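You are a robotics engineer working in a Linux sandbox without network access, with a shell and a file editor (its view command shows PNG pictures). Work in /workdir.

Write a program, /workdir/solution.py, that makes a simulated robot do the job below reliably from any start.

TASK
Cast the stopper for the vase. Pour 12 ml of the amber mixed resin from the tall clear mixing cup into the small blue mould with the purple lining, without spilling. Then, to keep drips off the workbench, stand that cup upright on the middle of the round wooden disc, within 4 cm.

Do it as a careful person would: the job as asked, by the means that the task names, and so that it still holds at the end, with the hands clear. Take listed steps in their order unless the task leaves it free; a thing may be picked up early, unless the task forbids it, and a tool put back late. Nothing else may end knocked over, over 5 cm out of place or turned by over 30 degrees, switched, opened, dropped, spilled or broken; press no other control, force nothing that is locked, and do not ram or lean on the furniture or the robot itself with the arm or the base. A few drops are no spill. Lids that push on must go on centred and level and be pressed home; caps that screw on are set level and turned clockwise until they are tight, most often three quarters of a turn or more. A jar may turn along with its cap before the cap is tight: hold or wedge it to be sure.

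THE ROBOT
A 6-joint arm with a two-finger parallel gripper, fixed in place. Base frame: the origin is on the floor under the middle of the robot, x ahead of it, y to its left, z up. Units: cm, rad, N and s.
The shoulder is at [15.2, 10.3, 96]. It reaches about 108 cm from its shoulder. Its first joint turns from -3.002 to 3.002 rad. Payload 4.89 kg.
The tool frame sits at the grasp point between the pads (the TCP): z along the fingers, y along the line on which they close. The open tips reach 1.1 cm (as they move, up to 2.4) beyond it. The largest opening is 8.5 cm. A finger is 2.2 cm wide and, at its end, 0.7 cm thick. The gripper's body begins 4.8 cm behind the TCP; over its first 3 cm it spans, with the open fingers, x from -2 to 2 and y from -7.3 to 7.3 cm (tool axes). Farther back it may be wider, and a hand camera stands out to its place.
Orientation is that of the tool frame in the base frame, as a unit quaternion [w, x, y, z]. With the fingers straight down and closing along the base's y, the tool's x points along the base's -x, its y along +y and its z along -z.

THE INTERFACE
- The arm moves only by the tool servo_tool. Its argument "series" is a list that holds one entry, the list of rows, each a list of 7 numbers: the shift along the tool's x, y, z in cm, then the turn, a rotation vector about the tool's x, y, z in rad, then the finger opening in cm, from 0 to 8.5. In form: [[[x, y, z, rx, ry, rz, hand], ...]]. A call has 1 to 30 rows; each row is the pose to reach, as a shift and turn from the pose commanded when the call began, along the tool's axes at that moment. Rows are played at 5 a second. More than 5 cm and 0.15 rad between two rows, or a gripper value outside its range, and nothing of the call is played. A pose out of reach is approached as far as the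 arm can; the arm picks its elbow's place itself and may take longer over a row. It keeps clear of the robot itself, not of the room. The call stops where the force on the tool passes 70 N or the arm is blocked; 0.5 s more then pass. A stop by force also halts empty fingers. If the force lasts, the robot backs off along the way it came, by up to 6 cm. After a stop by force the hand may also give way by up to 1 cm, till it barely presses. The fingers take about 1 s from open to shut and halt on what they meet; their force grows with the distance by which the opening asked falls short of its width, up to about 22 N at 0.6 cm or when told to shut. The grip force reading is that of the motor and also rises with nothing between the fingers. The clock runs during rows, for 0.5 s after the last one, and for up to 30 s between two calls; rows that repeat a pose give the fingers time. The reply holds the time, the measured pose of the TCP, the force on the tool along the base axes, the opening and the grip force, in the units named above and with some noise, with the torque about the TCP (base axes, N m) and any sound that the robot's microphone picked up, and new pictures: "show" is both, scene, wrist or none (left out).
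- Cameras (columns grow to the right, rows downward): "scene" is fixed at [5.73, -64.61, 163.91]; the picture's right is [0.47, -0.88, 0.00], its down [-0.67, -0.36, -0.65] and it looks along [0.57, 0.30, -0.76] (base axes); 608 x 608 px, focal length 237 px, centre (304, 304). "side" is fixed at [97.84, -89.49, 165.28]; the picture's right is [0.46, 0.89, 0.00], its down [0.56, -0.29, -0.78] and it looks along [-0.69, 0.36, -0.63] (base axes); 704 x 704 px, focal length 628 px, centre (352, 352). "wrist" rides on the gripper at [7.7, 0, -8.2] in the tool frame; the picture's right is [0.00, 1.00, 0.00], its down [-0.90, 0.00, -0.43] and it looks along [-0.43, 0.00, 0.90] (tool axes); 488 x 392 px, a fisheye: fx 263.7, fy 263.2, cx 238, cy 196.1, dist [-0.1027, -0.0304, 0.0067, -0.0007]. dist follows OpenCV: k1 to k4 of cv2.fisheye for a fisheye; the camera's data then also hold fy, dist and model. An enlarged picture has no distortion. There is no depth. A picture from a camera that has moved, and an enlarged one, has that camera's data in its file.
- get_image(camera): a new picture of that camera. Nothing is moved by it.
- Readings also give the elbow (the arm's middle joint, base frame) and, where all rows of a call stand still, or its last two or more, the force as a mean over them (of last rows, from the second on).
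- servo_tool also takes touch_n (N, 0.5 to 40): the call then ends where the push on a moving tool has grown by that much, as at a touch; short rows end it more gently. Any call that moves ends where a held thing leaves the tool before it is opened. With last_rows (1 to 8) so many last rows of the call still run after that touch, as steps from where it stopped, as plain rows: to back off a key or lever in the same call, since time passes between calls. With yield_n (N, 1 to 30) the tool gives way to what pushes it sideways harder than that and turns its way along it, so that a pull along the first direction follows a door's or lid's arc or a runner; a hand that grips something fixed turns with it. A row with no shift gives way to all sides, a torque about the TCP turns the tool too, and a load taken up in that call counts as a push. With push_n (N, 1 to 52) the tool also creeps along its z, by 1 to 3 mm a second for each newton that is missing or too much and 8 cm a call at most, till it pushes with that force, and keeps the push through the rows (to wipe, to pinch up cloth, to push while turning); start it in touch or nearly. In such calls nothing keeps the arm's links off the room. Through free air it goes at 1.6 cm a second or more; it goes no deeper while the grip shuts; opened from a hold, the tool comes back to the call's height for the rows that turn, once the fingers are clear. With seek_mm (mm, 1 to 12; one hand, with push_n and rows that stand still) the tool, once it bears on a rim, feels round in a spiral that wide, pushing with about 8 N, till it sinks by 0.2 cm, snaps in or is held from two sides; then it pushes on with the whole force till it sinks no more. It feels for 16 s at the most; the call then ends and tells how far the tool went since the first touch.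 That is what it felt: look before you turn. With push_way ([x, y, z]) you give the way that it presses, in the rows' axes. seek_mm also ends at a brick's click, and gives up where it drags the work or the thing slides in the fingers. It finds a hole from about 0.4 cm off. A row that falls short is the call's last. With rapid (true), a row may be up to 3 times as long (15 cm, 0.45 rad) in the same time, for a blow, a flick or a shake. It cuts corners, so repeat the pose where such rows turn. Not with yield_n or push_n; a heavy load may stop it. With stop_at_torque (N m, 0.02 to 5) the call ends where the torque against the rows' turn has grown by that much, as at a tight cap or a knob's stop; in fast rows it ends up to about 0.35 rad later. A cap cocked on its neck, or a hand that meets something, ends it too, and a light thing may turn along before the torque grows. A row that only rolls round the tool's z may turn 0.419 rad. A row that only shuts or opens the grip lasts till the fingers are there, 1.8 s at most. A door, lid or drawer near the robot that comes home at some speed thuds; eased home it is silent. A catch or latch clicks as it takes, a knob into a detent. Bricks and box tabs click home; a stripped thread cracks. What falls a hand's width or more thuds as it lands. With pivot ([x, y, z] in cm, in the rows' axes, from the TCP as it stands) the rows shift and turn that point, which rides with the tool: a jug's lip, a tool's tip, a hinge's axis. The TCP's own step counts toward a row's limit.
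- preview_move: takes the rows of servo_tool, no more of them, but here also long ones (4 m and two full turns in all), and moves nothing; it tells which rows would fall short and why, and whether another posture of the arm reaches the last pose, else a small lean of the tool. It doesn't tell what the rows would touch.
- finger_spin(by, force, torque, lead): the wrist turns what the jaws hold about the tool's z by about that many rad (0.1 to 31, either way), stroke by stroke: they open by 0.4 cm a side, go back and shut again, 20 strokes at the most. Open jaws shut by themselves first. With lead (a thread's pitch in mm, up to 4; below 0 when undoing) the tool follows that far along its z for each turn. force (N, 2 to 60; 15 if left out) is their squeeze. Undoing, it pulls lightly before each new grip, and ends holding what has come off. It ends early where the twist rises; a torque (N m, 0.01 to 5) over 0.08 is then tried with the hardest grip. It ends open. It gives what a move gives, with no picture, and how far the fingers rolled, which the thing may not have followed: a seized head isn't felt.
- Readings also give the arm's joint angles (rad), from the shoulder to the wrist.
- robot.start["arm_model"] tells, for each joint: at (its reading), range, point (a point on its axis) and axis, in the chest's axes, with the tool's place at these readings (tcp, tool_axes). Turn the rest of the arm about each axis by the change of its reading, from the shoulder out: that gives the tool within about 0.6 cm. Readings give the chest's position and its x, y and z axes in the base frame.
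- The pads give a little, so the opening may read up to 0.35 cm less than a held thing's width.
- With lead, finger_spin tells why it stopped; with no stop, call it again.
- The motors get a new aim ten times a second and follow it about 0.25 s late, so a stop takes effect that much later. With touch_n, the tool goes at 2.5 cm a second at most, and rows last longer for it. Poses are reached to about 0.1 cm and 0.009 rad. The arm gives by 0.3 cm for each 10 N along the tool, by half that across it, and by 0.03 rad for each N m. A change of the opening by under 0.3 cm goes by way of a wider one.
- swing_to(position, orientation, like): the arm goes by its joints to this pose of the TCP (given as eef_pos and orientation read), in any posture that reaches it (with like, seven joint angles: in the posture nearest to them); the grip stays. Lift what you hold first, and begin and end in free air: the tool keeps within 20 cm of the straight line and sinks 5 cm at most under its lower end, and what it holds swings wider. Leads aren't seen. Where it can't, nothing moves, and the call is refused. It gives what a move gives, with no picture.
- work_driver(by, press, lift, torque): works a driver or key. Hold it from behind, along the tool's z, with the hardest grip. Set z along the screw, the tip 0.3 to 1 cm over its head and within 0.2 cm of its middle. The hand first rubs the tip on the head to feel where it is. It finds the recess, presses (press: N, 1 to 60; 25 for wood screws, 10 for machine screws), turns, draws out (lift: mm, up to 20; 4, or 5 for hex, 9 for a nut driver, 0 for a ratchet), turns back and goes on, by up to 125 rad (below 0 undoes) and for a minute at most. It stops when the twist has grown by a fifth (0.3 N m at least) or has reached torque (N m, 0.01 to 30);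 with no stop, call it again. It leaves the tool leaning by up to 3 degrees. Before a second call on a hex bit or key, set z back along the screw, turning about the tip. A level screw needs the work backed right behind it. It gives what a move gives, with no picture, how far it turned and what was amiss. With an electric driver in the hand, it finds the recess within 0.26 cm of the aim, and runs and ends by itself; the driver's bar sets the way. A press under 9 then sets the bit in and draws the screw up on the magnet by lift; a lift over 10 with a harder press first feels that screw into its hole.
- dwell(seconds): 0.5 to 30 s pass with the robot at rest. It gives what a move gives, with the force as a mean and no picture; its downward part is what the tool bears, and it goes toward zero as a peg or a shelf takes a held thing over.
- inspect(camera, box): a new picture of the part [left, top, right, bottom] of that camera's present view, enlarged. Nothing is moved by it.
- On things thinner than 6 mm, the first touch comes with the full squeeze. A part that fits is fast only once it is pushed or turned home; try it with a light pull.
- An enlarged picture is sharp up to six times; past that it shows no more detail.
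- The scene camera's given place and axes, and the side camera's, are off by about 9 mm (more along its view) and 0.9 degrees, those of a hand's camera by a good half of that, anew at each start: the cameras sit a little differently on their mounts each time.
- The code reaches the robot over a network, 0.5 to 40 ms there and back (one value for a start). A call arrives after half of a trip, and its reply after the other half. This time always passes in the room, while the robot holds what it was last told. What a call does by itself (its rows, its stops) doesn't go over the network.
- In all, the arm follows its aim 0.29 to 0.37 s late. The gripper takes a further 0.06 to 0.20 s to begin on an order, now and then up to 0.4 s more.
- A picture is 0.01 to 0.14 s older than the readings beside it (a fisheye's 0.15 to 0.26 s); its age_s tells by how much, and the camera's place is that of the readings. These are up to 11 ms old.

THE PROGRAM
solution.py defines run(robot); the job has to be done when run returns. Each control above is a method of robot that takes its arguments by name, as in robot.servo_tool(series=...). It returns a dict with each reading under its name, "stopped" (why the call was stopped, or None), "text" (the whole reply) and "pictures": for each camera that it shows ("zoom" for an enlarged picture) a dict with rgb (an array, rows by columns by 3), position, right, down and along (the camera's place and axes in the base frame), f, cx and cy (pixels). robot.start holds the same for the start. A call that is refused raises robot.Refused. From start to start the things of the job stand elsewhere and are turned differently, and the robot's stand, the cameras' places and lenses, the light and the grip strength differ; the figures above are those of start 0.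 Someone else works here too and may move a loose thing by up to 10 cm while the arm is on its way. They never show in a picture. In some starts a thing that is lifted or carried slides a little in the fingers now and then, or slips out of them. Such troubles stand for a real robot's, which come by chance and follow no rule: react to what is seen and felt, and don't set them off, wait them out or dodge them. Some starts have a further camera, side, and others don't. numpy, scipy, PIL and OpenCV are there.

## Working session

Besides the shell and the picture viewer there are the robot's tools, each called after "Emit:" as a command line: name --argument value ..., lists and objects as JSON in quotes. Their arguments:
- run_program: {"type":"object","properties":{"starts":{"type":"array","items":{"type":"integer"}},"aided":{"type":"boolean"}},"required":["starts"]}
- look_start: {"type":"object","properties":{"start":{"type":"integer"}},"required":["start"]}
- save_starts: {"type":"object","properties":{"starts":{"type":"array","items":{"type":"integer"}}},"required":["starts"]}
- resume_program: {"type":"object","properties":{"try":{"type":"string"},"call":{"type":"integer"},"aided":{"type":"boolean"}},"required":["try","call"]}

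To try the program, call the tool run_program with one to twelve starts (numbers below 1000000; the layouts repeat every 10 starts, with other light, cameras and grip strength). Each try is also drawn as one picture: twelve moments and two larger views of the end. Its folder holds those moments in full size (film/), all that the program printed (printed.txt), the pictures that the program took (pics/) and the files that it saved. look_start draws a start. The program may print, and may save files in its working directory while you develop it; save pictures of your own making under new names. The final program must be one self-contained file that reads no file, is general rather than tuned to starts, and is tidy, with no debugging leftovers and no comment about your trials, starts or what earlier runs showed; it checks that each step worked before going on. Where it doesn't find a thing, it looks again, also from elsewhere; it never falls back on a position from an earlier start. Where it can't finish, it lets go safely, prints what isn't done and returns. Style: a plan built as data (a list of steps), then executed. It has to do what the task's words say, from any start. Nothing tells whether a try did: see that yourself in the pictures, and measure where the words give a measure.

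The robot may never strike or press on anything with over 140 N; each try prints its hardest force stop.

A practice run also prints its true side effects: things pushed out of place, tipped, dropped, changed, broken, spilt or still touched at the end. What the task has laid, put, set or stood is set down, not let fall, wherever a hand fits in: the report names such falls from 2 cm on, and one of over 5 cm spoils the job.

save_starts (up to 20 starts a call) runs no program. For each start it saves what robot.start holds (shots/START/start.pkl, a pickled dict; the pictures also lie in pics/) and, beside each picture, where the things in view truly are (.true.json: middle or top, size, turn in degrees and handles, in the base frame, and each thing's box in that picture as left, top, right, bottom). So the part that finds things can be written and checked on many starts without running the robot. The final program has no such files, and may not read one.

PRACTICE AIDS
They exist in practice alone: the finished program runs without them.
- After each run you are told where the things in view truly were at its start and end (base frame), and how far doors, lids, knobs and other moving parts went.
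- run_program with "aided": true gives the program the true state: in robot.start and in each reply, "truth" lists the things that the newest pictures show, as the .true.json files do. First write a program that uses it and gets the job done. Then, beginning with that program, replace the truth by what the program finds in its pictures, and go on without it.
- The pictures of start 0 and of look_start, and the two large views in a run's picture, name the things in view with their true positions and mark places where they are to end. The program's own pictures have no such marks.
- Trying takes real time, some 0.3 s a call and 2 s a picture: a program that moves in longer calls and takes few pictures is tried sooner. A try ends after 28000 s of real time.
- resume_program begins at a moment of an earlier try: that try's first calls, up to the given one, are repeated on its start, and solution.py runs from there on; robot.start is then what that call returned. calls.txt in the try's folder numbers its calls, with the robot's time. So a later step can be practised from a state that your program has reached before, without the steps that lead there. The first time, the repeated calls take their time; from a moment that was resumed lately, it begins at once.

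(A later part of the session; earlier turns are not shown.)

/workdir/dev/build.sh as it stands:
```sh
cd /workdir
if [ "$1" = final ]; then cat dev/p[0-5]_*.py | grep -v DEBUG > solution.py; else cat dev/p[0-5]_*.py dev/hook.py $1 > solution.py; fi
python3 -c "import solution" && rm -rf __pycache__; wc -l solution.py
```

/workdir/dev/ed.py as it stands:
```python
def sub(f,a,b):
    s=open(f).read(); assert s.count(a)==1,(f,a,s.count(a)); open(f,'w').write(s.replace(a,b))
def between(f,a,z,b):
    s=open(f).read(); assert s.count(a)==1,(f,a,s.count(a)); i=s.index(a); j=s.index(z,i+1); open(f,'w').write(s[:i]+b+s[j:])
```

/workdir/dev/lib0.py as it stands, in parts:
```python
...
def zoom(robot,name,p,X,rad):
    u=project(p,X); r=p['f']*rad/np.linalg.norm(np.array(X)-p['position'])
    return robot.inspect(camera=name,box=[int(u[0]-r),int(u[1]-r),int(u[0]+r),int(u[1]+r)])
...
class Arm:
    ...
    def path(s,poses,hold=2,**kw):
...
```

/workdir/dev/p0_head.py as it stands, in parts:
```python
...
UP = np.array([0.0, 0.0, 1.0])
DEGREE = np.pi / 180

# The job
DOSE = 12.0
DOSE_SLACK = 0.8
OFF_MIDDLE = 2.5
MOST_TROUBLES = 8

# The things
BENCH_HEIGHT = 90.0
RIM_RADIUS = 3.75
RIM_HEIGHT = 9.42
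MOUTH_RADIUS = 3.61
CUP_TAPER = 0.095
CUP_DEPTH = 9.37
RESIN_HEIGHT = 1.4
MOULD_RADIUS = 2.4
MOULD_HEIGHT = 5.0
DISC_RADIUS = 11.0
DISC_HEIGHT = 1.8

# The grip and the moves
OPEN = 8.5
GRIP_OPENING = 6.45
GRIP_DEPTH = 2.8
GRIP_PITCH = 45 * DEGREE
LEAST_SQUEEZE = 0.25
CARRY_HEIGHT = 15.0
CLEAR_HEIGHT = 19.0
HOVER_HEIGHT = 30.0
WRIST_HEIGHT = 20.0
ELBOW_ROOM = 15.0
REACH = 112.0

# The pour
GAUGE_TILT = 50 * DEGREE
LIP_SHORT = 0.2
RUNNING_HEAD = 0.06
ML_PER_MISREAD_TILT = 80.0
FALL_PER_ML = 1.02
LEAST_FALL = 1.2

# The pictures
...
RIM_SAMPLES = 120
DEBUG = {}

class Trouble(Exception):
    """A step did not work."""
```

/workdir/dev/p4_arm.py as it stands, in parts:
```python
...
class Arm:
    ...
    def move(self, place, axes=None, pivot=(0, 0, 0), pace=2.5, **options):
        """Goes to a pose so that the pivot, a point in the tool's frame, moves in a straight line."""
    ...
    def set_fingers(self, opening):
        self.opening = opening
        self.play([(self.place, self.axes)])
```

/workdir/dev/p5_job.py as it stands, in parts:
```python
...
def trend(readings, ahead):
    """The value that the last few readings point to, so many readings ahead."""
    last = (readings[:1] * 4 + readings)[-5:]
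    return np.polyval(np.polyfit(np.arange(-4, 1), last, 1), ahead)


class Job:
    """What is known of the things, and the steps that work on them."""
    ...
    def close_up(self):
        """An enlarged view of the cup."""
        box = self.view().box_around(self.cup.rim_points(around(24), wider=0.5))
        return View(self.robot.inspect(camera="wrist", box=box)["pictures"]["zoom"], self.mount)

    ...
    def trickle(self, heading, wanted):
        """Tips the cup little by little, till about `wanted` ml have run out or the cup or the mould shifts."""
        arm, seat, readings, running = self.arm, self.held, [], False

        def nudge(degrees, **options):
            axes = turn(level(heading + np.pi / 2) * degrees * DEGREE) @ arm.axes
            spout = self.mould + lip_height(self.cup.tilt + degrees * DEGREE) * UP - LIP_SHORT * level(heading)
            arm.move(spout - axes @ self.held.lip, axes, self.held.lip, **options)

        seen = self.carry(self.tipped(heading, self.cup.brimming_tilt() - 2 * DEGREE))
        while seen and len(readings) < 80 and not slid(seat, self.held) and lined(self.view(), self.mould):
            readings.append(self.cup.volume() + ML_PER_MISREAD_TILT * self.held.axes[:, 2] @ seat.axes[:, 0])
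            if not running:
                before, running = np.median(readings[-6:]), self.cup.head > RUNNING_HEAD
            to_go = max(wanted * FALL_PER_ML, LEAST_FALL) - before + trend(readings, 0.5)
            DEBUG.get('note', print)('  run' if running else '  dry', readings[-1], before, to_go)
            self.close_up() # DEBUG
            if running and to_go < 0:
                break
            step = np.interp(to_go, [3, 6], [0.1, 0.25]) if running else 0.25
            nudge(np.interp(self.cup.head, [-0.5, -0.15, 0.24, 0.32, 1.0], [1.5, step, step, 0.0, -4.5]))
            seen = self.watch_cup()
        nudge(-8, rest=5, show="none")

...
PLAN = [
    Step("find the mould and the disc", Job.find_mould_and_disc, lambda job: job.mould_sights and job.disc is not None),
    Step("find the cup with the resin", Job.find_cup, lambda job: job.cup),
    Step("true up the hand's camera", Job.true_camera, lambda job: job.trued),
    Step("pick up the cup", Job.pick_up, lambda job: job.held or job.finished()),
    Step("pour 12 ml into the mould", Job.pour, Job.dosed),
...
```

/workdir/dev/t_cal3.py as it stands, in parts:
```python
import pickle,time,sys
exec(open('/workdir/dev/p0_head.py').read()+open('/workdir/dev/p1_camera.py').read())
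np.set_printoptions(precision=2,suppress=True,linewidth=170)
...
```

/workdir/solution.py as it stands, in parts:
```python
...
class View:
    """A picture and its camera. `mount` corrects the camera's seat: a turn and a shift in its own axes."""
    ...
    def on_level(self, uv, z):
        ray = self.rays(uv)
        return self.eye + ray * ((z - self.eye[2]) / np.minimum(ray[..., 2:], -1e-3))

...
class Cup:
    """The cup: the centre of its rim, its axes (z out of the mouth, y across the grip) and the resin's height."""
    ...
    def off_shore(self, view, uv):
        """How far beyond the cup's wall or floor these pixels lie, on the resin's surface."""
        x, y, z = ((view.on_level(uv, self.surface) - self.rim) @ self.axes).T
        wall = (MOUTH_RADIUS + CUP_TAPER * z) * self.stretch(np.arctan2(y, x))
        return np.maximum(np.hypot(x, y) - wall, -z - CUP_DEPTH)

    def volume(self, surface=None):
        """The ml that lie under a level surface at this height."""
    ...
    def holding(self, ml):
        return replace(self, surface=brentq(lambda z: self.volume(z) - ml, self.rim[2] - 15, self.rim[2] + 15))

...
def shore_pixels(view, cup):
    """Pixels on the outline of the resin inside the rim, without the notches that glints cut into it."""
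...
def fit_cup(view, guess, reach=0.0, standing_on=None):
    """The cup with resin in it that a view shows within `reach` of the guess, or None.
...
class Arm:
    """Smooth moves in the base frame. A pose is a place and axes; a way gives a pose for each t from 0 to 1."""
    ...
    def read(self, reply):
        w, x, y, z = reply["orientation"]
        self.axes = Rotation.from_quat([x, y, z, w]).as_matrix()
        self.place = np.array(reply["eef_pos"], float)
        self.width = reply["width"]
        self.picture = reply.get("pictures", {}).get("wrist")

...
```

```bash
cd /workdir && cat > dev/t_zoom.py <<'E'
import sys, pickle, glob, numpy as np, cv2, time
sys.path.insert(0,'/workdir')
import solution as S
from multiprocessing import Pool
def one(d):
    P=pickle.load(open(d+'/log.pkl','rb')); L=P['log']; out=[]
    arm=S.Arm(type('R',(),{'start':L[0][3]}))
    for tag,i,c in P['cups']:
        if c is None: continue
        c=S.Cup(**c)
        if tag=='gauge':
            j=max(k for k in range(i+1) if L[k][0]=='servo_tool'); arm.read(L[j][3])
            out.append(dict(tag='gauge',w=c,z=c,axes=arm.axes,place=arm.place,t=L[j][3]['clock'],i=i))
        if tag.strip() in('run','dry'):
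            j=max(k for k in range(i+1) if L[k][0]=='servo_tool'); arm.read(L[j][3])
            assert L[i+1][0]=='inspect'
            t=time.process_time(); z=S.fit_cup(S.View(L[i+1][3]['pictures']['zoom'],P['mount']),c)
            out.append(dict(tag=tag.strip(),w=c,z=z,axes=arm.axes,place=arm.place,t=L[j][3]['clock'],cpu=time.process_time()-t,i=i))
    return d,out
if __name__=='__main__':
    cv2.setNumThreads(1)
    R=Pool(4).map(one,sorted(glob.glob('runs/'+sys.argv[1]+'*')))
    pickle.dump(R,open('dev/zoom.pkl','wb'))
    for d,out in R:
        print('==',d,np.mean([o['cpu'] for o in out if 'cpu' in o]))
        print(' Vz ',' '.join(('[%.2f]' if o['tag']=='gauge' else '%.1f')%o['z'].volume() if o['z'] else '--' for o in out))
        print(' seat',' '.join(('[%.1f]' if o['tag']=='gauge' else '%.1f')%(np.degrees(o['z'].tilt-np.arctan2(-o['axes'][2,2],o['axes'][2,0]))+45) if o['z'] else '--' for o in out))
E
nproc; OMP_NUM_THREADS=1 python3 dev/t_zoom.py 016
```

```text
2
== runs/016_start50 0.09066314022222219
 Vz  [40.48] 36.9 38.7 36.3 37.5 37.9 37.1 38.9 34.6 36.6 36.6 36.2 35.9 35.6 33.0 33.6 32.8 30.8 30.5 29.6 29.0 27.4 27.8 26.6 26.4 24.3 24.2 23.9 [28.66]
 seat [0.1] -1.5 -2.3 -1.1 -1.9 -2.0 -1.6 -2.7 -1.0 -1.6 -1.5 -1.1 -1.2 -1.5 -1.0 -1.1 -1.1 -0.9 -1.3 -1.6 -1.0 -1.1 -1.6 -1.0 -1.3 -0.8 -1.0 -0.9 [-0.4]
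== runs/016_start51 0.09165602746428571
 Vz  [39.68] 35.9 37.1 34.9 35.9 34.5 34.4 36.1 34.5 36.0 35.9 34.2 32.6 34.2 33.0 32.8 30.4 30.0 30.8 29.7 26.8 26.3 26.2 25.6 25.0 24.0 22.7 22.9 23.8 [27.95]
 seat [-0.9] -6.0 -7.0 -5.6 -5.7 -5.3 -5.5 -6.2 -5.6 -6.8 -6.6 -5.7 -5.8 -6.5 -6.3 -6.7 -5.7 -5.6 -6.6 -6.6 -6.1 -6.2 -6.6 -6.5 -6.4 -5.6 -5.3 -5.5 -6.3 [-4.9]
== runs/016_start52 0.0931848068275862
 Vz  [40.09] 36.7 38.2 38.3 38.5 36.3 36.5 36.4 35.5 38.1 37.1 34.9 34.1 34.8 35.0 34.5 31.5 30.5 29.6 29.7 28.2 27.3 25.7 26.1 25.4 25.6 25.0 24.7 24.6 24.5 [28.67]
 seat [0.7] -1.4 -2.4 -2.3 -2.2 -0.8 -0.9 -0.8 -0.7 -2.1 -1.7 -1.1 -1.1 -1.5 -1.7 -1.9 -0.8 -0.7 -0.5 -0.6 -0.7 -1.5 -0.7 -0.8 -0.6 -1.4 -0.9 -0.8 -0.8 -1.4 [0.3]
== runs/016_start53 0.0886723441860465
 Vz  [40.14] 37.0 36.4 35.5 35.1 37.4 36.8 35.7 36.7 34.5 33.8 33.9 34.3 33.6 35.8 34.4 32.7 32.1 32.1 30.4 28.1 28.1 27.8 27.9 25.5 24.7 24.4 24.2 23.1 22.7 [29.11] 25.0 24.4 25.1 24.2 24.7 23.6 25.7 24.0 24.9 25.8 23.6 23.2 24.2 22.8 [28.67]
 seat [-0.1] -4.0 -3.4 -3.1 -3.1 -4.3 -4.2 -3.0 -4.2 -3.1 -2.6 -2.3 -2.8 -2.2 -3.7 -3.2 -2.7 -2.9 -3.8 -3.5 -2.7 -2.9 -3.8 -3.7 -2.9 -2.7 -2.7 -3.5 -3.1 -2.9 [-2.3] -3.6 -3.4 -3.6 -3.2 -3.4 -3.0 -4.4 -2.9 -4.0 -4.4 -3.0 -2.9 -3.8 -3.4 [-2.5]
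== runs/016_start54 0.11085936396721317
 Vz  [39.88] 34.7 35.2 35.6 35.9 36.3 34.3 37.5 34.5 35.7 33.9 34.7 33.6 33.5 33.4 32.6 31.5 31.2 30.8 28.9 28.4 27.6 28.8 28.7 26.0 25.7 25.0 24.2 23.1 23.5 22.8 [29.34] 25.0 24.2 23.8 25.9 25.4 24.3 23.5 23.2 23.6 23.8 22.8 23.2 24.5 23.6 23.7 22.2 21.9 [29.05] 25.5 25.3 25.0 24.8 23.8 23.8 23.8 26.2 25.7 25.8 26.0 25.4 24.2 22.6 [28.33]
 seat [0.8] -0.4 -0.6 -0.6 -0.7 -1.1 0.1 -1.9 0.0 -0.9 -0.4 -0.6 -0.3 0.0 -0.5 -0.4 -0.3 -0.2 -0.4 -0.2 -0.2 -0.3 -1.4 -1.8 -0.3 -0.3 -0.0 0.1 0.2 -0.2 0.1 [-0.1] -1.6 -1.2 -1.0 -2.2 -2.1 -1.2 -0.7 -0.9 -0.8 -0.7 -0.3 -0.4 -1.7 -0.7 -0.8 -0.6 -0.6 [-2.9] -5.6 -5.6 -5.6 -5.1 -4.8 -4.9 -4.9 -6.2 -6.0 -5.9 -6.0 -5.7 -4.6 -4.2 [-4.0]
== runs/016_start55 0.09007337910638304
 Vz  [40.25] 37.9 36.6 36.8 38.1 38.3 34.2 35.4 36.5 35.2 34.8 35.8 35.3 35.3 36.1 34.3 33.1 32.9 31.0 29.8 29.2 28.1 27.8 27.3 26.4 26.3 25.0 25.3 [29.18] 24.5 25.4 25.0 25.1 25.2 25.4 25.2 23.9 23.7 26.5 25.8 24.5 24.5 24.5 24.3 23.5 24.0 22.8 22.5 22.8 [27.75]
 seat [0.4] -1.9 -1.2 -1.7 -2.3 -2.3 -0.1 -0.9 -1.2 -0.5 -0.5 -1.3 -0.7 -0.9 -1.8 -1.7 -1.6 -1.8 -1.4 -0.7 -1.0 -0.8 -0.9 -0.7 -0.7 -1.8 -1.0 -1.7 [-0.2] -1.0 -1.5 -1.3 -1.3 -1.5 -1.6 -1.5 -1.2 -1.2 -2.3 -2.2 -1.3 -1.3 -1.7 -1.3 -1.2 -1.3 -0.7 -0.9 -1.2 [-0.5]
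== runs/016_start56 0.11082204381481482
 Vz  [40.12] 37.2 37.9 36.2 36.3 35.9 35.6 35.2 36.7 36.5 35.9 35.0 32.1 33.0 31.0 31.9 31.4 30.7 29.9 27.8 27.4 27.2 27.4 23.9 24.1 24.1 22.3 23.7 [28.60]
 seat [0.1] -2.3 -2.6 -1.3 -1.4 -1.2 -1.2 -0.8 -2.0 -1.9 -1.8 -1.1 -0.5 -0.7 -0.4 -0.9 -0.8 -1.0 -0.9 -0.2 -0.9 -1.3 -2.0 -0.5 -0.6 -0.8 -0.2 -1.5 [-0.2]
== runs/016_start57 0.12113561587272731
 Vz  [39.92] 36.3 36.1 36.3 36.1 36.5 37.1 36.1 36.0 35.5 35.8 34.7 35.0 34.2 33.4 33.7 32.4 31.6 31.3 30.1 30.3 28.3 27.1 26.4 25.7 24.4 24.1 [29.19] 24.8 26.2 26.0 24.5 25.5 25.6 24.2 24.4 25.1 24.8 24.3 23.9 24.3 24.5 [29.05] 24.8 24.7 25.4 26.0 25.8 24.9 24.1 23.7 23.5 25.1 23.4 24.4 24.1 23.1 23.3 [28.64]
 seat [-0.2] -1.9 -1.2 -1.3 -1.3 -2.0 -2.2 -1.9 -1.3 -1.4 -1.5 -1.4 -1.5 -1.3 -1.4 -1.9 -1.5 -1.4 -1.5 -1.8 -2.0 -1.5 -1.5 -1.5 -1.2 -1.1 -1.4 [-0.7] -2.1 -3.1 -3.0 -1.9 -2.2 -2.3 -1.5 -2.0 -2.5 -1.8 -1.8 -1.9 -2.2 -2.3 [-1.3] -2.5 -2.5 -3.4 -3.6 -3.4 -3.0 -2.4 -1.9 -1.7 -3.2 -1.9 -2.9 -2.1 -2.6 -2.6 [-1.5]
== runs/016_start58 0.14106542436666664
 Vz  [40.18] 36.9 36.8 36.6 35.5 35.8 36.3 36.7 35.6 37.0 37.2 37.7 35.5 35.3 34.1 33.3 33.2 32.6 31.6 29.7 29.7 27.2 27.0 26.2 25.5 25.7 25.2 24.5 24.0 23.3 22.9 [28.00]
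 seat [0.1] -2.1 -1.9 -1.3 -0.8 -0.8 -1.1 -1.5 -1.2 -2.1 -2.0 -2.1 -1.2 -1.1 -0.7 -0.8 -1.2 -1.2 -1.2 -0.7 -1.8 -1.1 -1.0 -1.0 -0.8 -1.2 -1.6 -0.7 -1.0 -0.6 -0.7 [-0.3]
== runs/016_start59 0.10950101721212122
 Vz  [39.85] 37.5 37.4 34.4 36.3 34.4 36.1 34.2 34.4 34.3 33.5 32.8 35.4 31.2 31.9 31.3 29.3 27.3 27.8 28.0 26.3 25.6 25.1 24.6 24.8 24.4 24.5 24.5 24.0 23.1 23.4 23.6 23.4 22.3 [27.79]
 seat [0.1] -2.5 -2.3 -0.9 -2.1 -0.6 -1.9 -0.6 -0.8 -0.7 -0.6 -0.3 -2.0 -0.5 -0.8 -0.8 -1.0 -0.5 -0.9 -1.1 -1.1 -0.8 -0.7 -0.7 -0.6 -0.4 -0.7 -0.7 -0.9 -0.6 -0.8 -0.9 -1.1 -1.1 [-0.4]
```

```bash
cd /workdir && cat > dev/t_zv.py <<'E'
import sys, pickle, numpy as np, cv2
sys.path.insert(0,'/workdir')
import solution as S
R=dict(pickle.load(open('dev/zoom.pkl','rb'))); d=sys.argv[1]
P=pickle.load(open(d+'/log.pkl','rb')); L=P['log']; ims=[]
for k in map(int,sys.argv[2:]):
    o=R[d][k]; p=L[o['i']+(o['tag']!='gauge')][3]['pictures']['zoom']; v=S.View(p,P['mount'])
    c=S.fit_cup(v,o['w']); im=np.ascontiguousarray(p['rgb'][...,::-1]).astype(np.uint8)
    H,W=im.shape[:2]; uv=np.stack(np.meshgrid(np.arange(W),np.arange(H)),-1).reshape(-1,2)
    m=(c.off_shore(v,uv)<0).reshape(H,W).astype(np.uint8)
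    cv2.drawContours(im,cv2.findContours(m,cv2.RETR_EXTERNAL,cv2.CHAIN_APPROX_NONE)[0],-1,(255,0,0),1)
    print(im.shape,c.volume(),np.degrees(c.tilt))
    im=cv2.resize(im[:int(H*.62),int(W*.25):int(W*.75)],(400,500),interpolation=cv2.INTER_CUBIC); ims.append(im)
cv2.imwrite('pics/a.png',np.vstack([np.hstack(ims[i:i+4]) for i in range(0,len(ims),4)]))
E
python3 dev/t_zv.py runs/016_start59 0 1 3 4 5 12 22 33
```

```text
(488, 488, 3) 39.83854060440415 50.61245305581367
(488, 488, 3) 37.54294607842005 68.02295568487513
(488, 488, 3) 34.44619237787917 70.44150428385268
(488, 488, 3) 36.31620694163785 69.28678109880462
(488, 488, 3) 34.40029948523063 71.37917432185324
(488, 488, 3) 35.39520457825378 71.85318366794179
(488, 488, 3) 25.07720605636309 75.03340218687103
(488, 488, 3) 22.334693426951667 75.83039875995432
```

View /workdir/pics/a.png

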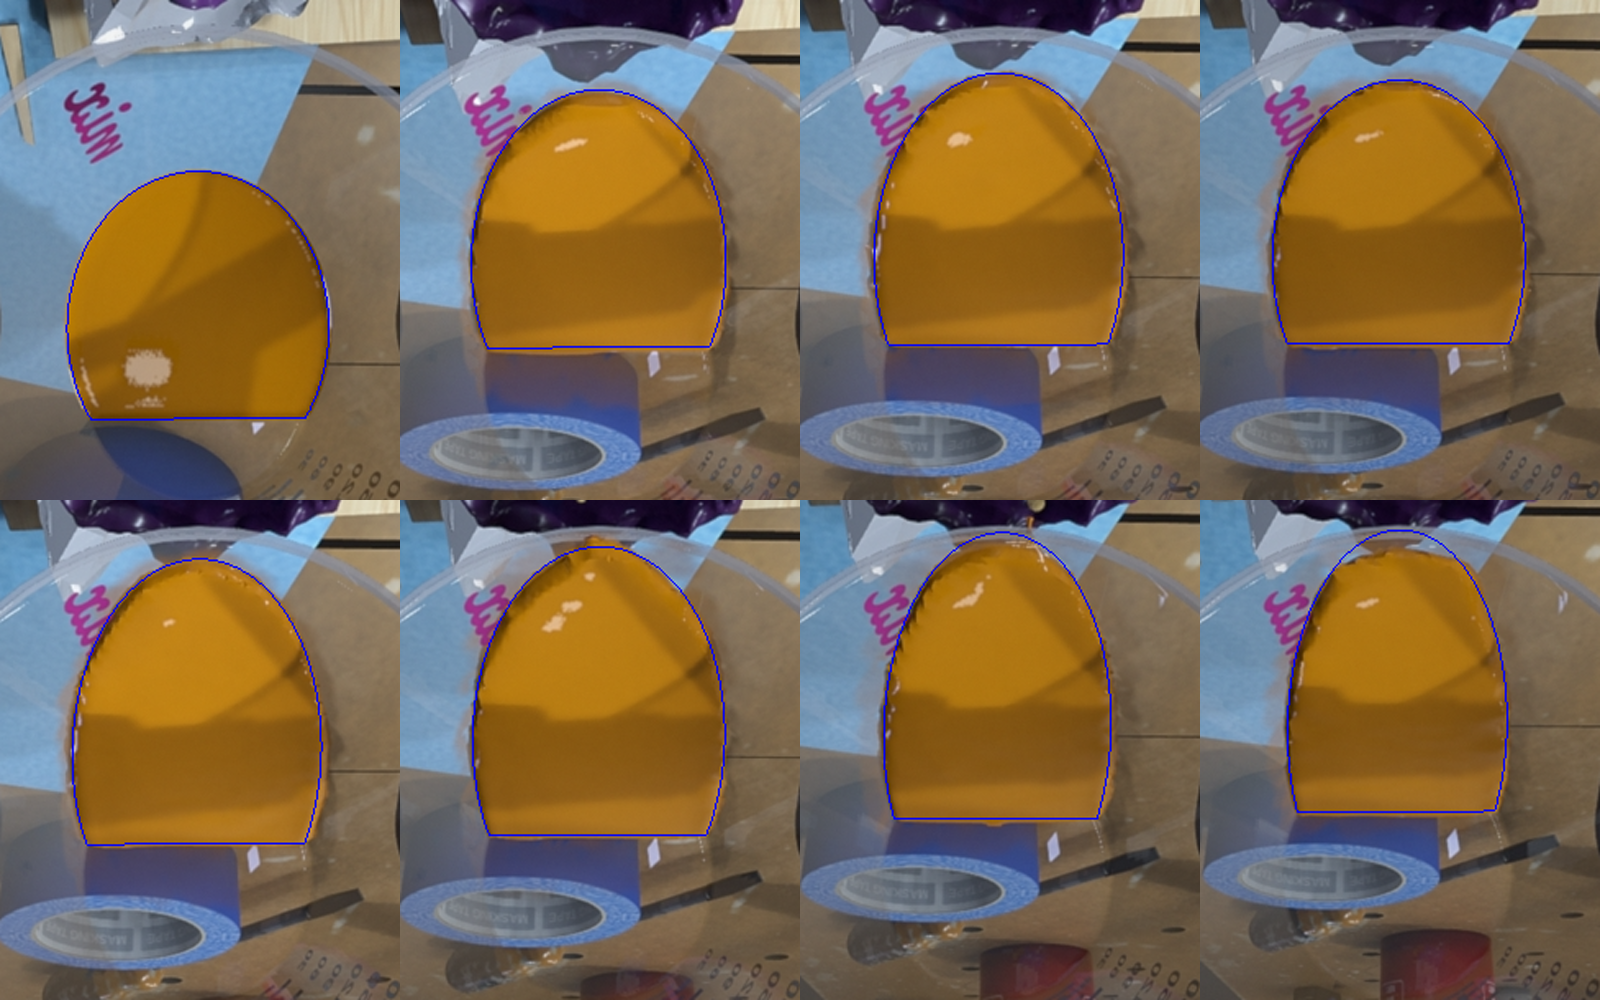

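```bash
cd /workdir && cat > dev/t_est.py <<'E'
import sys, pickle, numpy as np, cv2
sys.path.insert(0,'/workdir')
import solution as S
from dataclasses import replace
from scipy.optimize import least_squares
R=pickle.load(open('dev/zoom.pkl','rb')); stages=[]
def seat_of(o,k): return replace(o[k],rim=(o[k].rim-o['place'])@o['axes'],axes=o['axes'].T@o[k].axes)
for d,out in R:
    P=pickle.load(open(d+'/log.pkl','rb')); L=P['log']
    g=[k for k,o in enumerate(out) if o['tag']=='gauge']
    for a,b in zip(g,g[1:]):
        fr=out[a+1:b]; E={}
        for k in 'wz':
            s0=seat_of(fr[0],k)
            E[k+'V']=np.array([o[k].volume() for o in fr]); E[k+'T']=np.array([seat_of(o,k).axes[:,2]@s0.axes[:,0] for o in fr])
        # fixed seat from the later gauge, in the camera's own frame
        vg=S.View(L[out[b]['i']][3]['pictures']['zoom'],P['mount']); sg=seat_of(out[b],'z')
        for name in ('all','floor','side','area'): E[name]=[]
        for o in fr:
            v=S.View(L[o['i']+1][3]['pictures']['zoom'],P['mount'])
            c=replace(sg,rim=o['place']+o['axes']@sg.rim,axes=o['axes']@sg.axes).holding(o['z'].volume())
            sh=S.shore_pixels(v,o['z']); z=((v.on_level(sh,c.surface)-c.rim)@c.axes)[:,2]
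            for name,m in (('all',z<99),('floor',z<-9.0),('side',(z>-8.8)&(z<-2.5))):
                h=least_squares(lambda h:replace(c,surface=h[0]).off_shore(v,sh[m]),[c.surface],loss='soft_l1',f_scale=0.08).x[0] if m.any() else c.surface
                E[name].append(c.volume(h))
            pts=v.on_level(cv2.convexHull(sh.astype(np.float32))[:,0],c.surface)
            E['area'].append(cv2.contourArea(pts[:,:2].astype(np.float32)))
        stages.append(dict(d=d,E={k:np.array(v) for k,v in E.items()},dry=sum(o['tag']=='dry' for o in fr),V0=out[a]['z'].volume(),V1=out[b]['z'].volume(),tilt=np.array([np.degrees(np.arccos((o['axes']@sg.axes)[2,2])) for o in fr]),t=np.array([o['t'] for o in fr]),head=np.array([o['w'].head for o in fr])))
pickle.dump(stages,open('dev/stages.pkl','wb'))
E
python3 dev/t_est.py; cat > dev/t_est2.py <<'E'
import pickle, numpy as np
st=pickle.load(open('dev/stages.pkl','rb'))
est={'w80':lambda E:E['wV']+80*E['wT'],'w60':lambda E:E['wV']+60*E['wT'],'w100':lambda E:E['wV']+100*E['wT'],'z80':lambda E:E['zV']+80*E['zT'],'z100':lambda E:E['zV']+100*E['zT'],'wz':lambda E:(E['wV']+80*E['wT']+E['zV']+90*E['zT'])/2,'all':lambda E:E['all'],'floor':lambda E:E['floor'],'side':lambda E:E['side']}
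for n,f in est.items():
    noise=[];err=[]
    for s in st:
        r=f(s['E']); x=r[:s['dry']]; noise+=list(x-np.polyval(np.polyfit(np.arange(len(x)),x,1),np.arange(len(x))))
        fall=np.mean(x[-6:])-np.polyval(np.polyfit(np.arange(-4,1),r[-5:],1),0.5); err.append(fall-(s['V0']-s['V1']))
    big=np.array([s['V0']-s['V1']>5 for s in st]); err=np.array(err)
    print(n,'noise %.2f'%np.std(noise),'big %.2f %.2f'%(err[big].mean(),err[big].std()),np.round(err[big],1),'small',np.round(err[~big],1))
for s in st: print(s['d'],'V %.2f -> %.2f'%(s['V0'],s['V1']),'tilt at run %.2f last %.2f'%(s['tilt'][s['dry']],s['tilt'][-1]),np.round(s['tilt'][-8:],1))
E
python3 dev/t_est2.py
```

```text
w80 noise 0.29 big 1.15 0.44 [0.5 1.1 1.2 1.7 1.7 1.3 1.  1.7 0.4 1. ] small [ 1.2  1.1 -0.7  0.2  1.   0.8]
w60 noise 0.33 big 1.34 0.40 [0.8 1.2 1.4 1.8 2.  1.1 1.2 1.9 0.8 1.3] small [ 1.3  1.5 -0.3  0.5  0.9  0.8]
w100 noise 0.32 big 0.95 0.52 [ 0.3  1.   0.9  1.6  1.4  1.4  0.8  1.5 -0.   0.7] small [ 1.   0.8 -1.1 -0.1  1.1  0.7]
z80 noise 0.30 big 1.11 0.46 [0.8 0.8 1.  1.9 1.7 1.2 1.2 1.5 0.4 0.5] small [ 1.2  1.2 -0.4  0.2  0.9  1. ]
z100 noise 0.30 big 0.94 0.52 [0.4 0.8 0.9 1.7 1.4 1.4 1.  1.4 0.  0.4] small [ 1.1  0.8 -0.9 -0.1  1.   0.9]
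wz noise 0.27 big 1.09 0.45 [0.6 0.9 1.1 1.8 1.6 1.3 1.  1.6 0.3 0.7] small [ 1.1  1.1 -0.7  0.1  1.   0.8]
all noise 0.56 big 0.08 0.64 [ 1.  -0.5 -0.1 -1.2  0.1  0.5 -0.2 -0.2  0.6  0.8] small [ 0.1 -1.   0.2  0.3  1.3 -0.7]
floor noise 0.66 big 0.04 0.70 [ 1.2 -0.7 -0.1 -0.8  0.   0.4 -0.6 -0.5  0.7  0.9] small [-0.  -0.9  0.4  0.4  1.4 -1.2]
side noise 0.52 big 1.38 0.54 [1.6 1.2 1.2 2.1 1.4 0.9 1.8 2.  1.3 0.2] small [0.7 1.2 0.5 0.6 1.1 0.6]
runs/016_start50 V 40.48 -> 28.66 tilt at run 72.04 last 75.26 [74.2 74.7 74.9 74.9 75.3 75.3 75.3 75.3]
runs/016_start51 V 39.68 -> 27.95 tilt at run 72.66 last 75.99 [75.5 75.5 75.5 75.5 76.  76.  76.  76. ]
runs/016_start52 V 40.09 -> 28.67 tilt at run 72.63 last 76.25 [75.7 75.7 75.7 75.7 76.2 76.1 76.1 76.2]
runs/016_start53 V 40.14 -> 29.11 tilt at run 72.03 last 75.58 [74.9 74.9 75.1 75.1 75.1 75.6 75.6 75.6]
runs/016_start53 V 29.11 -> 28.67 tilt at run 74.57 last 75.30 [74.2 74.6 74.6 74.6 75.3 75.3 75.3 75.3]
runs/016_start54 V 39.88 -> 29.34 tilt at run 71.50 last 75.76 [75.1 75.  75.1 75.  75.8 75.8 75.8 75.8]
runs/016_start54 V 29.34 -> 29.05 tilt at run 72.42 last 73.02 [72.4 72.4 72.4 72.4 72.9 72.9 72.9 73. ]
runs/016_start54 V 29.05 -> 28.33 tilt at run 75.72 last 75.72 [74.2 74.7 74.7 75.  75.  75.7 75.7 75.7]
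runs/016_start55 V 40.25 -> 29.18 tilt at run 72.26 last 75.46 [74.7 74.7 74.7 74.7 75.5 75.5 75.5 75.5]
runs/016_start55 V 29.18 -> 27.75 tilt at run 75.19 last 75.88 [75.2 75.2 75.2 75.7 75.7 75.7 75.9 75.9]
runs/016_start56 V 40.12 -> 28.60 tilt at run 72.12 last 75.94 [75.  75.5 75.5 75.5 75.5 75.9 75.9 75.9]
runs/016_start57 V 39.92 -> 29.19 tilt at run 71.84 last 75.42 [74.9 74.9 74.9 75.2 75.2 75.4 75.4 75.4]
runs/016_start57 V 29.19 -> 29.05 tilt at run 75.07 last 75.35 [73.9 74.6 74.6 75.1 75.1 75.3 75.3 75.3]
runs/016_start57 V 29.05 -> 28.64 tilt at run 74.89 last 75.36 [74.6 74.9 75.4 75.4 75.4 75.4 75.4 75.4]
runs/016_start58 V 40.18 -> 28.00 tilt at run 72.84 last 75.78 [75.1 75.1 75.5 75.5 75.8 75.8 75.8 75.8]
runs/016_start59 V 39.85 -> 27.79 tilt at run 72.00 last 76.51 [75.3 75.3 76.  76.  76.  76.  76.5 76.5]
```

```bash
cd /workdir && python3 - <<'E'
import sys; sys.path.insert(0,'dev')
from ed import *
sub('dev/p5_job.py',"            self.close_up() # DEBUG\n","")
sub('dev/p5_job.py',"to_go = max(wanted * FALL_PER_ML, LEAST_FALL) - before + trend(readings, 0.5)","to_go = wanted + RUNS_BACK - before + trend(readings, 0.5)")
between('dev/p0_head.py','# The job','DEBUG = {}','''# The job
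DOSE = 12.0                     # ml
DOSE_SLACK = 0.6                # a pour that is short by more ml is topped up
OFF_MIDDLE = 2.5                # a cup farther than this from the disc's middle is stood anew
MOST_TROUBLES = 8

# The sizes of the things
BENCH_HEIGHT = 90.0
RIM_RADIUS = 3.75
RIM_HEIGHT = 9.42
MOUTH_RADIUS = 3.61
CUP_TAPER = 0.095
CUP_DEPTH = 9.37
RESIN_HEIGHT = 1.4
MOULD_RADIUS = 2.4
MOULD_HEIGHT = 5.0
DISC_RADIUS = 11.0
DISC_HEIGHT = 1.8

# The grip and the moves; heights count from the bench
OPEN = 8.5
GRIP_OPENING = 6.45
GRIP_DEPTH = 2.8                # under the rim
GRIP_PITCH = 45 * DEGREE
LEAST_SQUEEZE = 0.25
CARRY_HEIGHT = 15.0             # of the cup's foot
CLEAR_HEIGHT = 19.0             # of the empty fingers
HOVER_HEIGHT = 30.0             # of the hand's camera before it comes down on the cup
WRIST_HEIGHT = 20.0             # that keeps the wrist's housing above the things on the bench
ELBOW_ROOM = 15.0               # behind the first joint
REACH = 112.0

# The pour
GAUGE_TILT = 50 * DEGREE
LIP_SHORT = 0.2                 # of the mould's middle
RUNNING_HEAD = 0.06             # of the resin over the lip when it begins to run
ML_PER_MISREAD_TILT = 80.0
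RUNS_BACK = 0.7                 # ml that are out of sight while the resin runs, but stay in the cup

# The pictures
WIDEST_RAY = 1.3
RIM_SAMPLES = 120
''')
E
cat > dev/inject.py <<'E'

_run2 = run
def run(robot):
    TRUE={0:(24.9,-56.7),1:(28.3,-53.0),2:(73.1,29.3),3:(25.5,-59.0),4:(21.7,-59.2),5:(64.1,28.1),6:(33.5,-54.1),7:(29.9,-53.4),8:(71.0,25.6),9:(24.1,-56.1)}
    T = robot.start['truth']; T = T if isinstance(T, list) else sum(T.values(), [])
    cups = [t['middle'] for t in T if t.get('name', '') == 'mixing cup']
    n = min(TRUE, key=lambda k: min(np.hypot(c[0]-TRUE[k][0], c[1]-TRUE[k][1]) for c in cups))
    print('FAULT', n)
    def after(k, f):
        act = PLAN[k].act; done = []
        def g(job):
            act(job)
            if not done: done.append(1); f(job)
        PLAN[k].act = g
    def cup(d):
        def f(job):
            job.cup = replace(job.cup, rim=job.cup.rim + [*d, 0]); job.amber_spots = [s + [*d, 0] for s in job.amber_spots]
        after(2, f)
    def mould(d):
        def f(job):
            job.mould = job.mould + [*d, 0]; job.mould_sights = [(e + [*d, 0], m + [*d, 0], r) for e, m, r in job.mould_sights]
        after(3, f)
    def disc(d): after(4, lambda job: setattr(job, 'disc', job.disc + [*d, 0]))
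    def regrip(when):
        sw, lg, st = Job.seated_well, Job.let_go, []
        Job.seated_well = lambda s: sw(s) and not (when(s) and not st)
        Job.let_go = lambda s: (st.append(1), lg(s))[1]
    if n in (0, 2, 5): robot.start['pictures'].pop('side')
    if n == 0: cup((7, 7)); mould((0, -10)); disc((-10, 0))
    if n == 1: cup((0, -10)); mould((10, 0)); disc((0, 10))
    if n == 2: cup((-10, 0)); mould((0, 10)); disc((-7, 7))
    if n == 4: cup((10, 0)); mould((-10, 0)); disc((0, -10))
    if n == 8: cup((2, 2)); mould((-2, 2)); disc((-3, 0))
    if n == 6: cup((1, 1)); mould((0, 10)); disc((7, 7))
    if n == 3:
        carry, st = Job.carry, []
        def c(s, pose, **o):
            r = carry(s, pose, **o)
            if not st:
                st.append(1); a = s.arm; a.set_fingers(OPEN); a.move(a.place + 6 * UP); a.set_fingers(GRIP_OPENING); raise Trouble('slipped out')
            return r
        Job.carry = c
    if n == 5: regrip(lambda s: True)
    if n == 7:
        sm = Job.sight_mould
        Job.sight_mould = lambda s, r: not s.held and sm(s, r)
    if n == 9:
        tr = Job.trickle
        Job.trickle = lambda s, h, w: tr(s, h, min(w, 7))
        regrip(lambda s: s.poured > 1)
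    _run2(robot)
E
python3 - <<'E'
import pickle
L=pickle.load(open('/workdir/runs/016_start51/log.pkl','rb'))['log']
t=L[0][3]['truth']; print(type(t), str(t)[:400])
E
sh dev/build.sh dev/inject.py
```

```text
<class 'list'> [{'name': 'mixing cup', 'centre': [28.3, -53.0, 94.7], 'size': [7.4, 7.3, 9.5], 'yaw': -17.0, 'tilt': 0, 'foot_top_z': [90.0, 99.5]}, {'name': 'silicone mould', 'centre': [45.3, -39.8, 93.1], 'size': [4.8, 4.8, 3.8], 'yaw': 0.0, 'tilt': 0, 'foot_top_z': [91.2, 95.0]}, {'name': 'round table top', 'centre': [24.7, -79.9, 90.9], 'size': [22.0, 22.0, 1.8], 'yaw': -26.0, 'tilt': 0, 'foot_top_z': [90.0,
1191 solution.py
```

```bash
cd /workdir && sed -i "s/t\['middle'\]/t['centre']/" dev/inject.py && sh dev/build.sh dev/inject.py
```

```text
1191 solution.py
```

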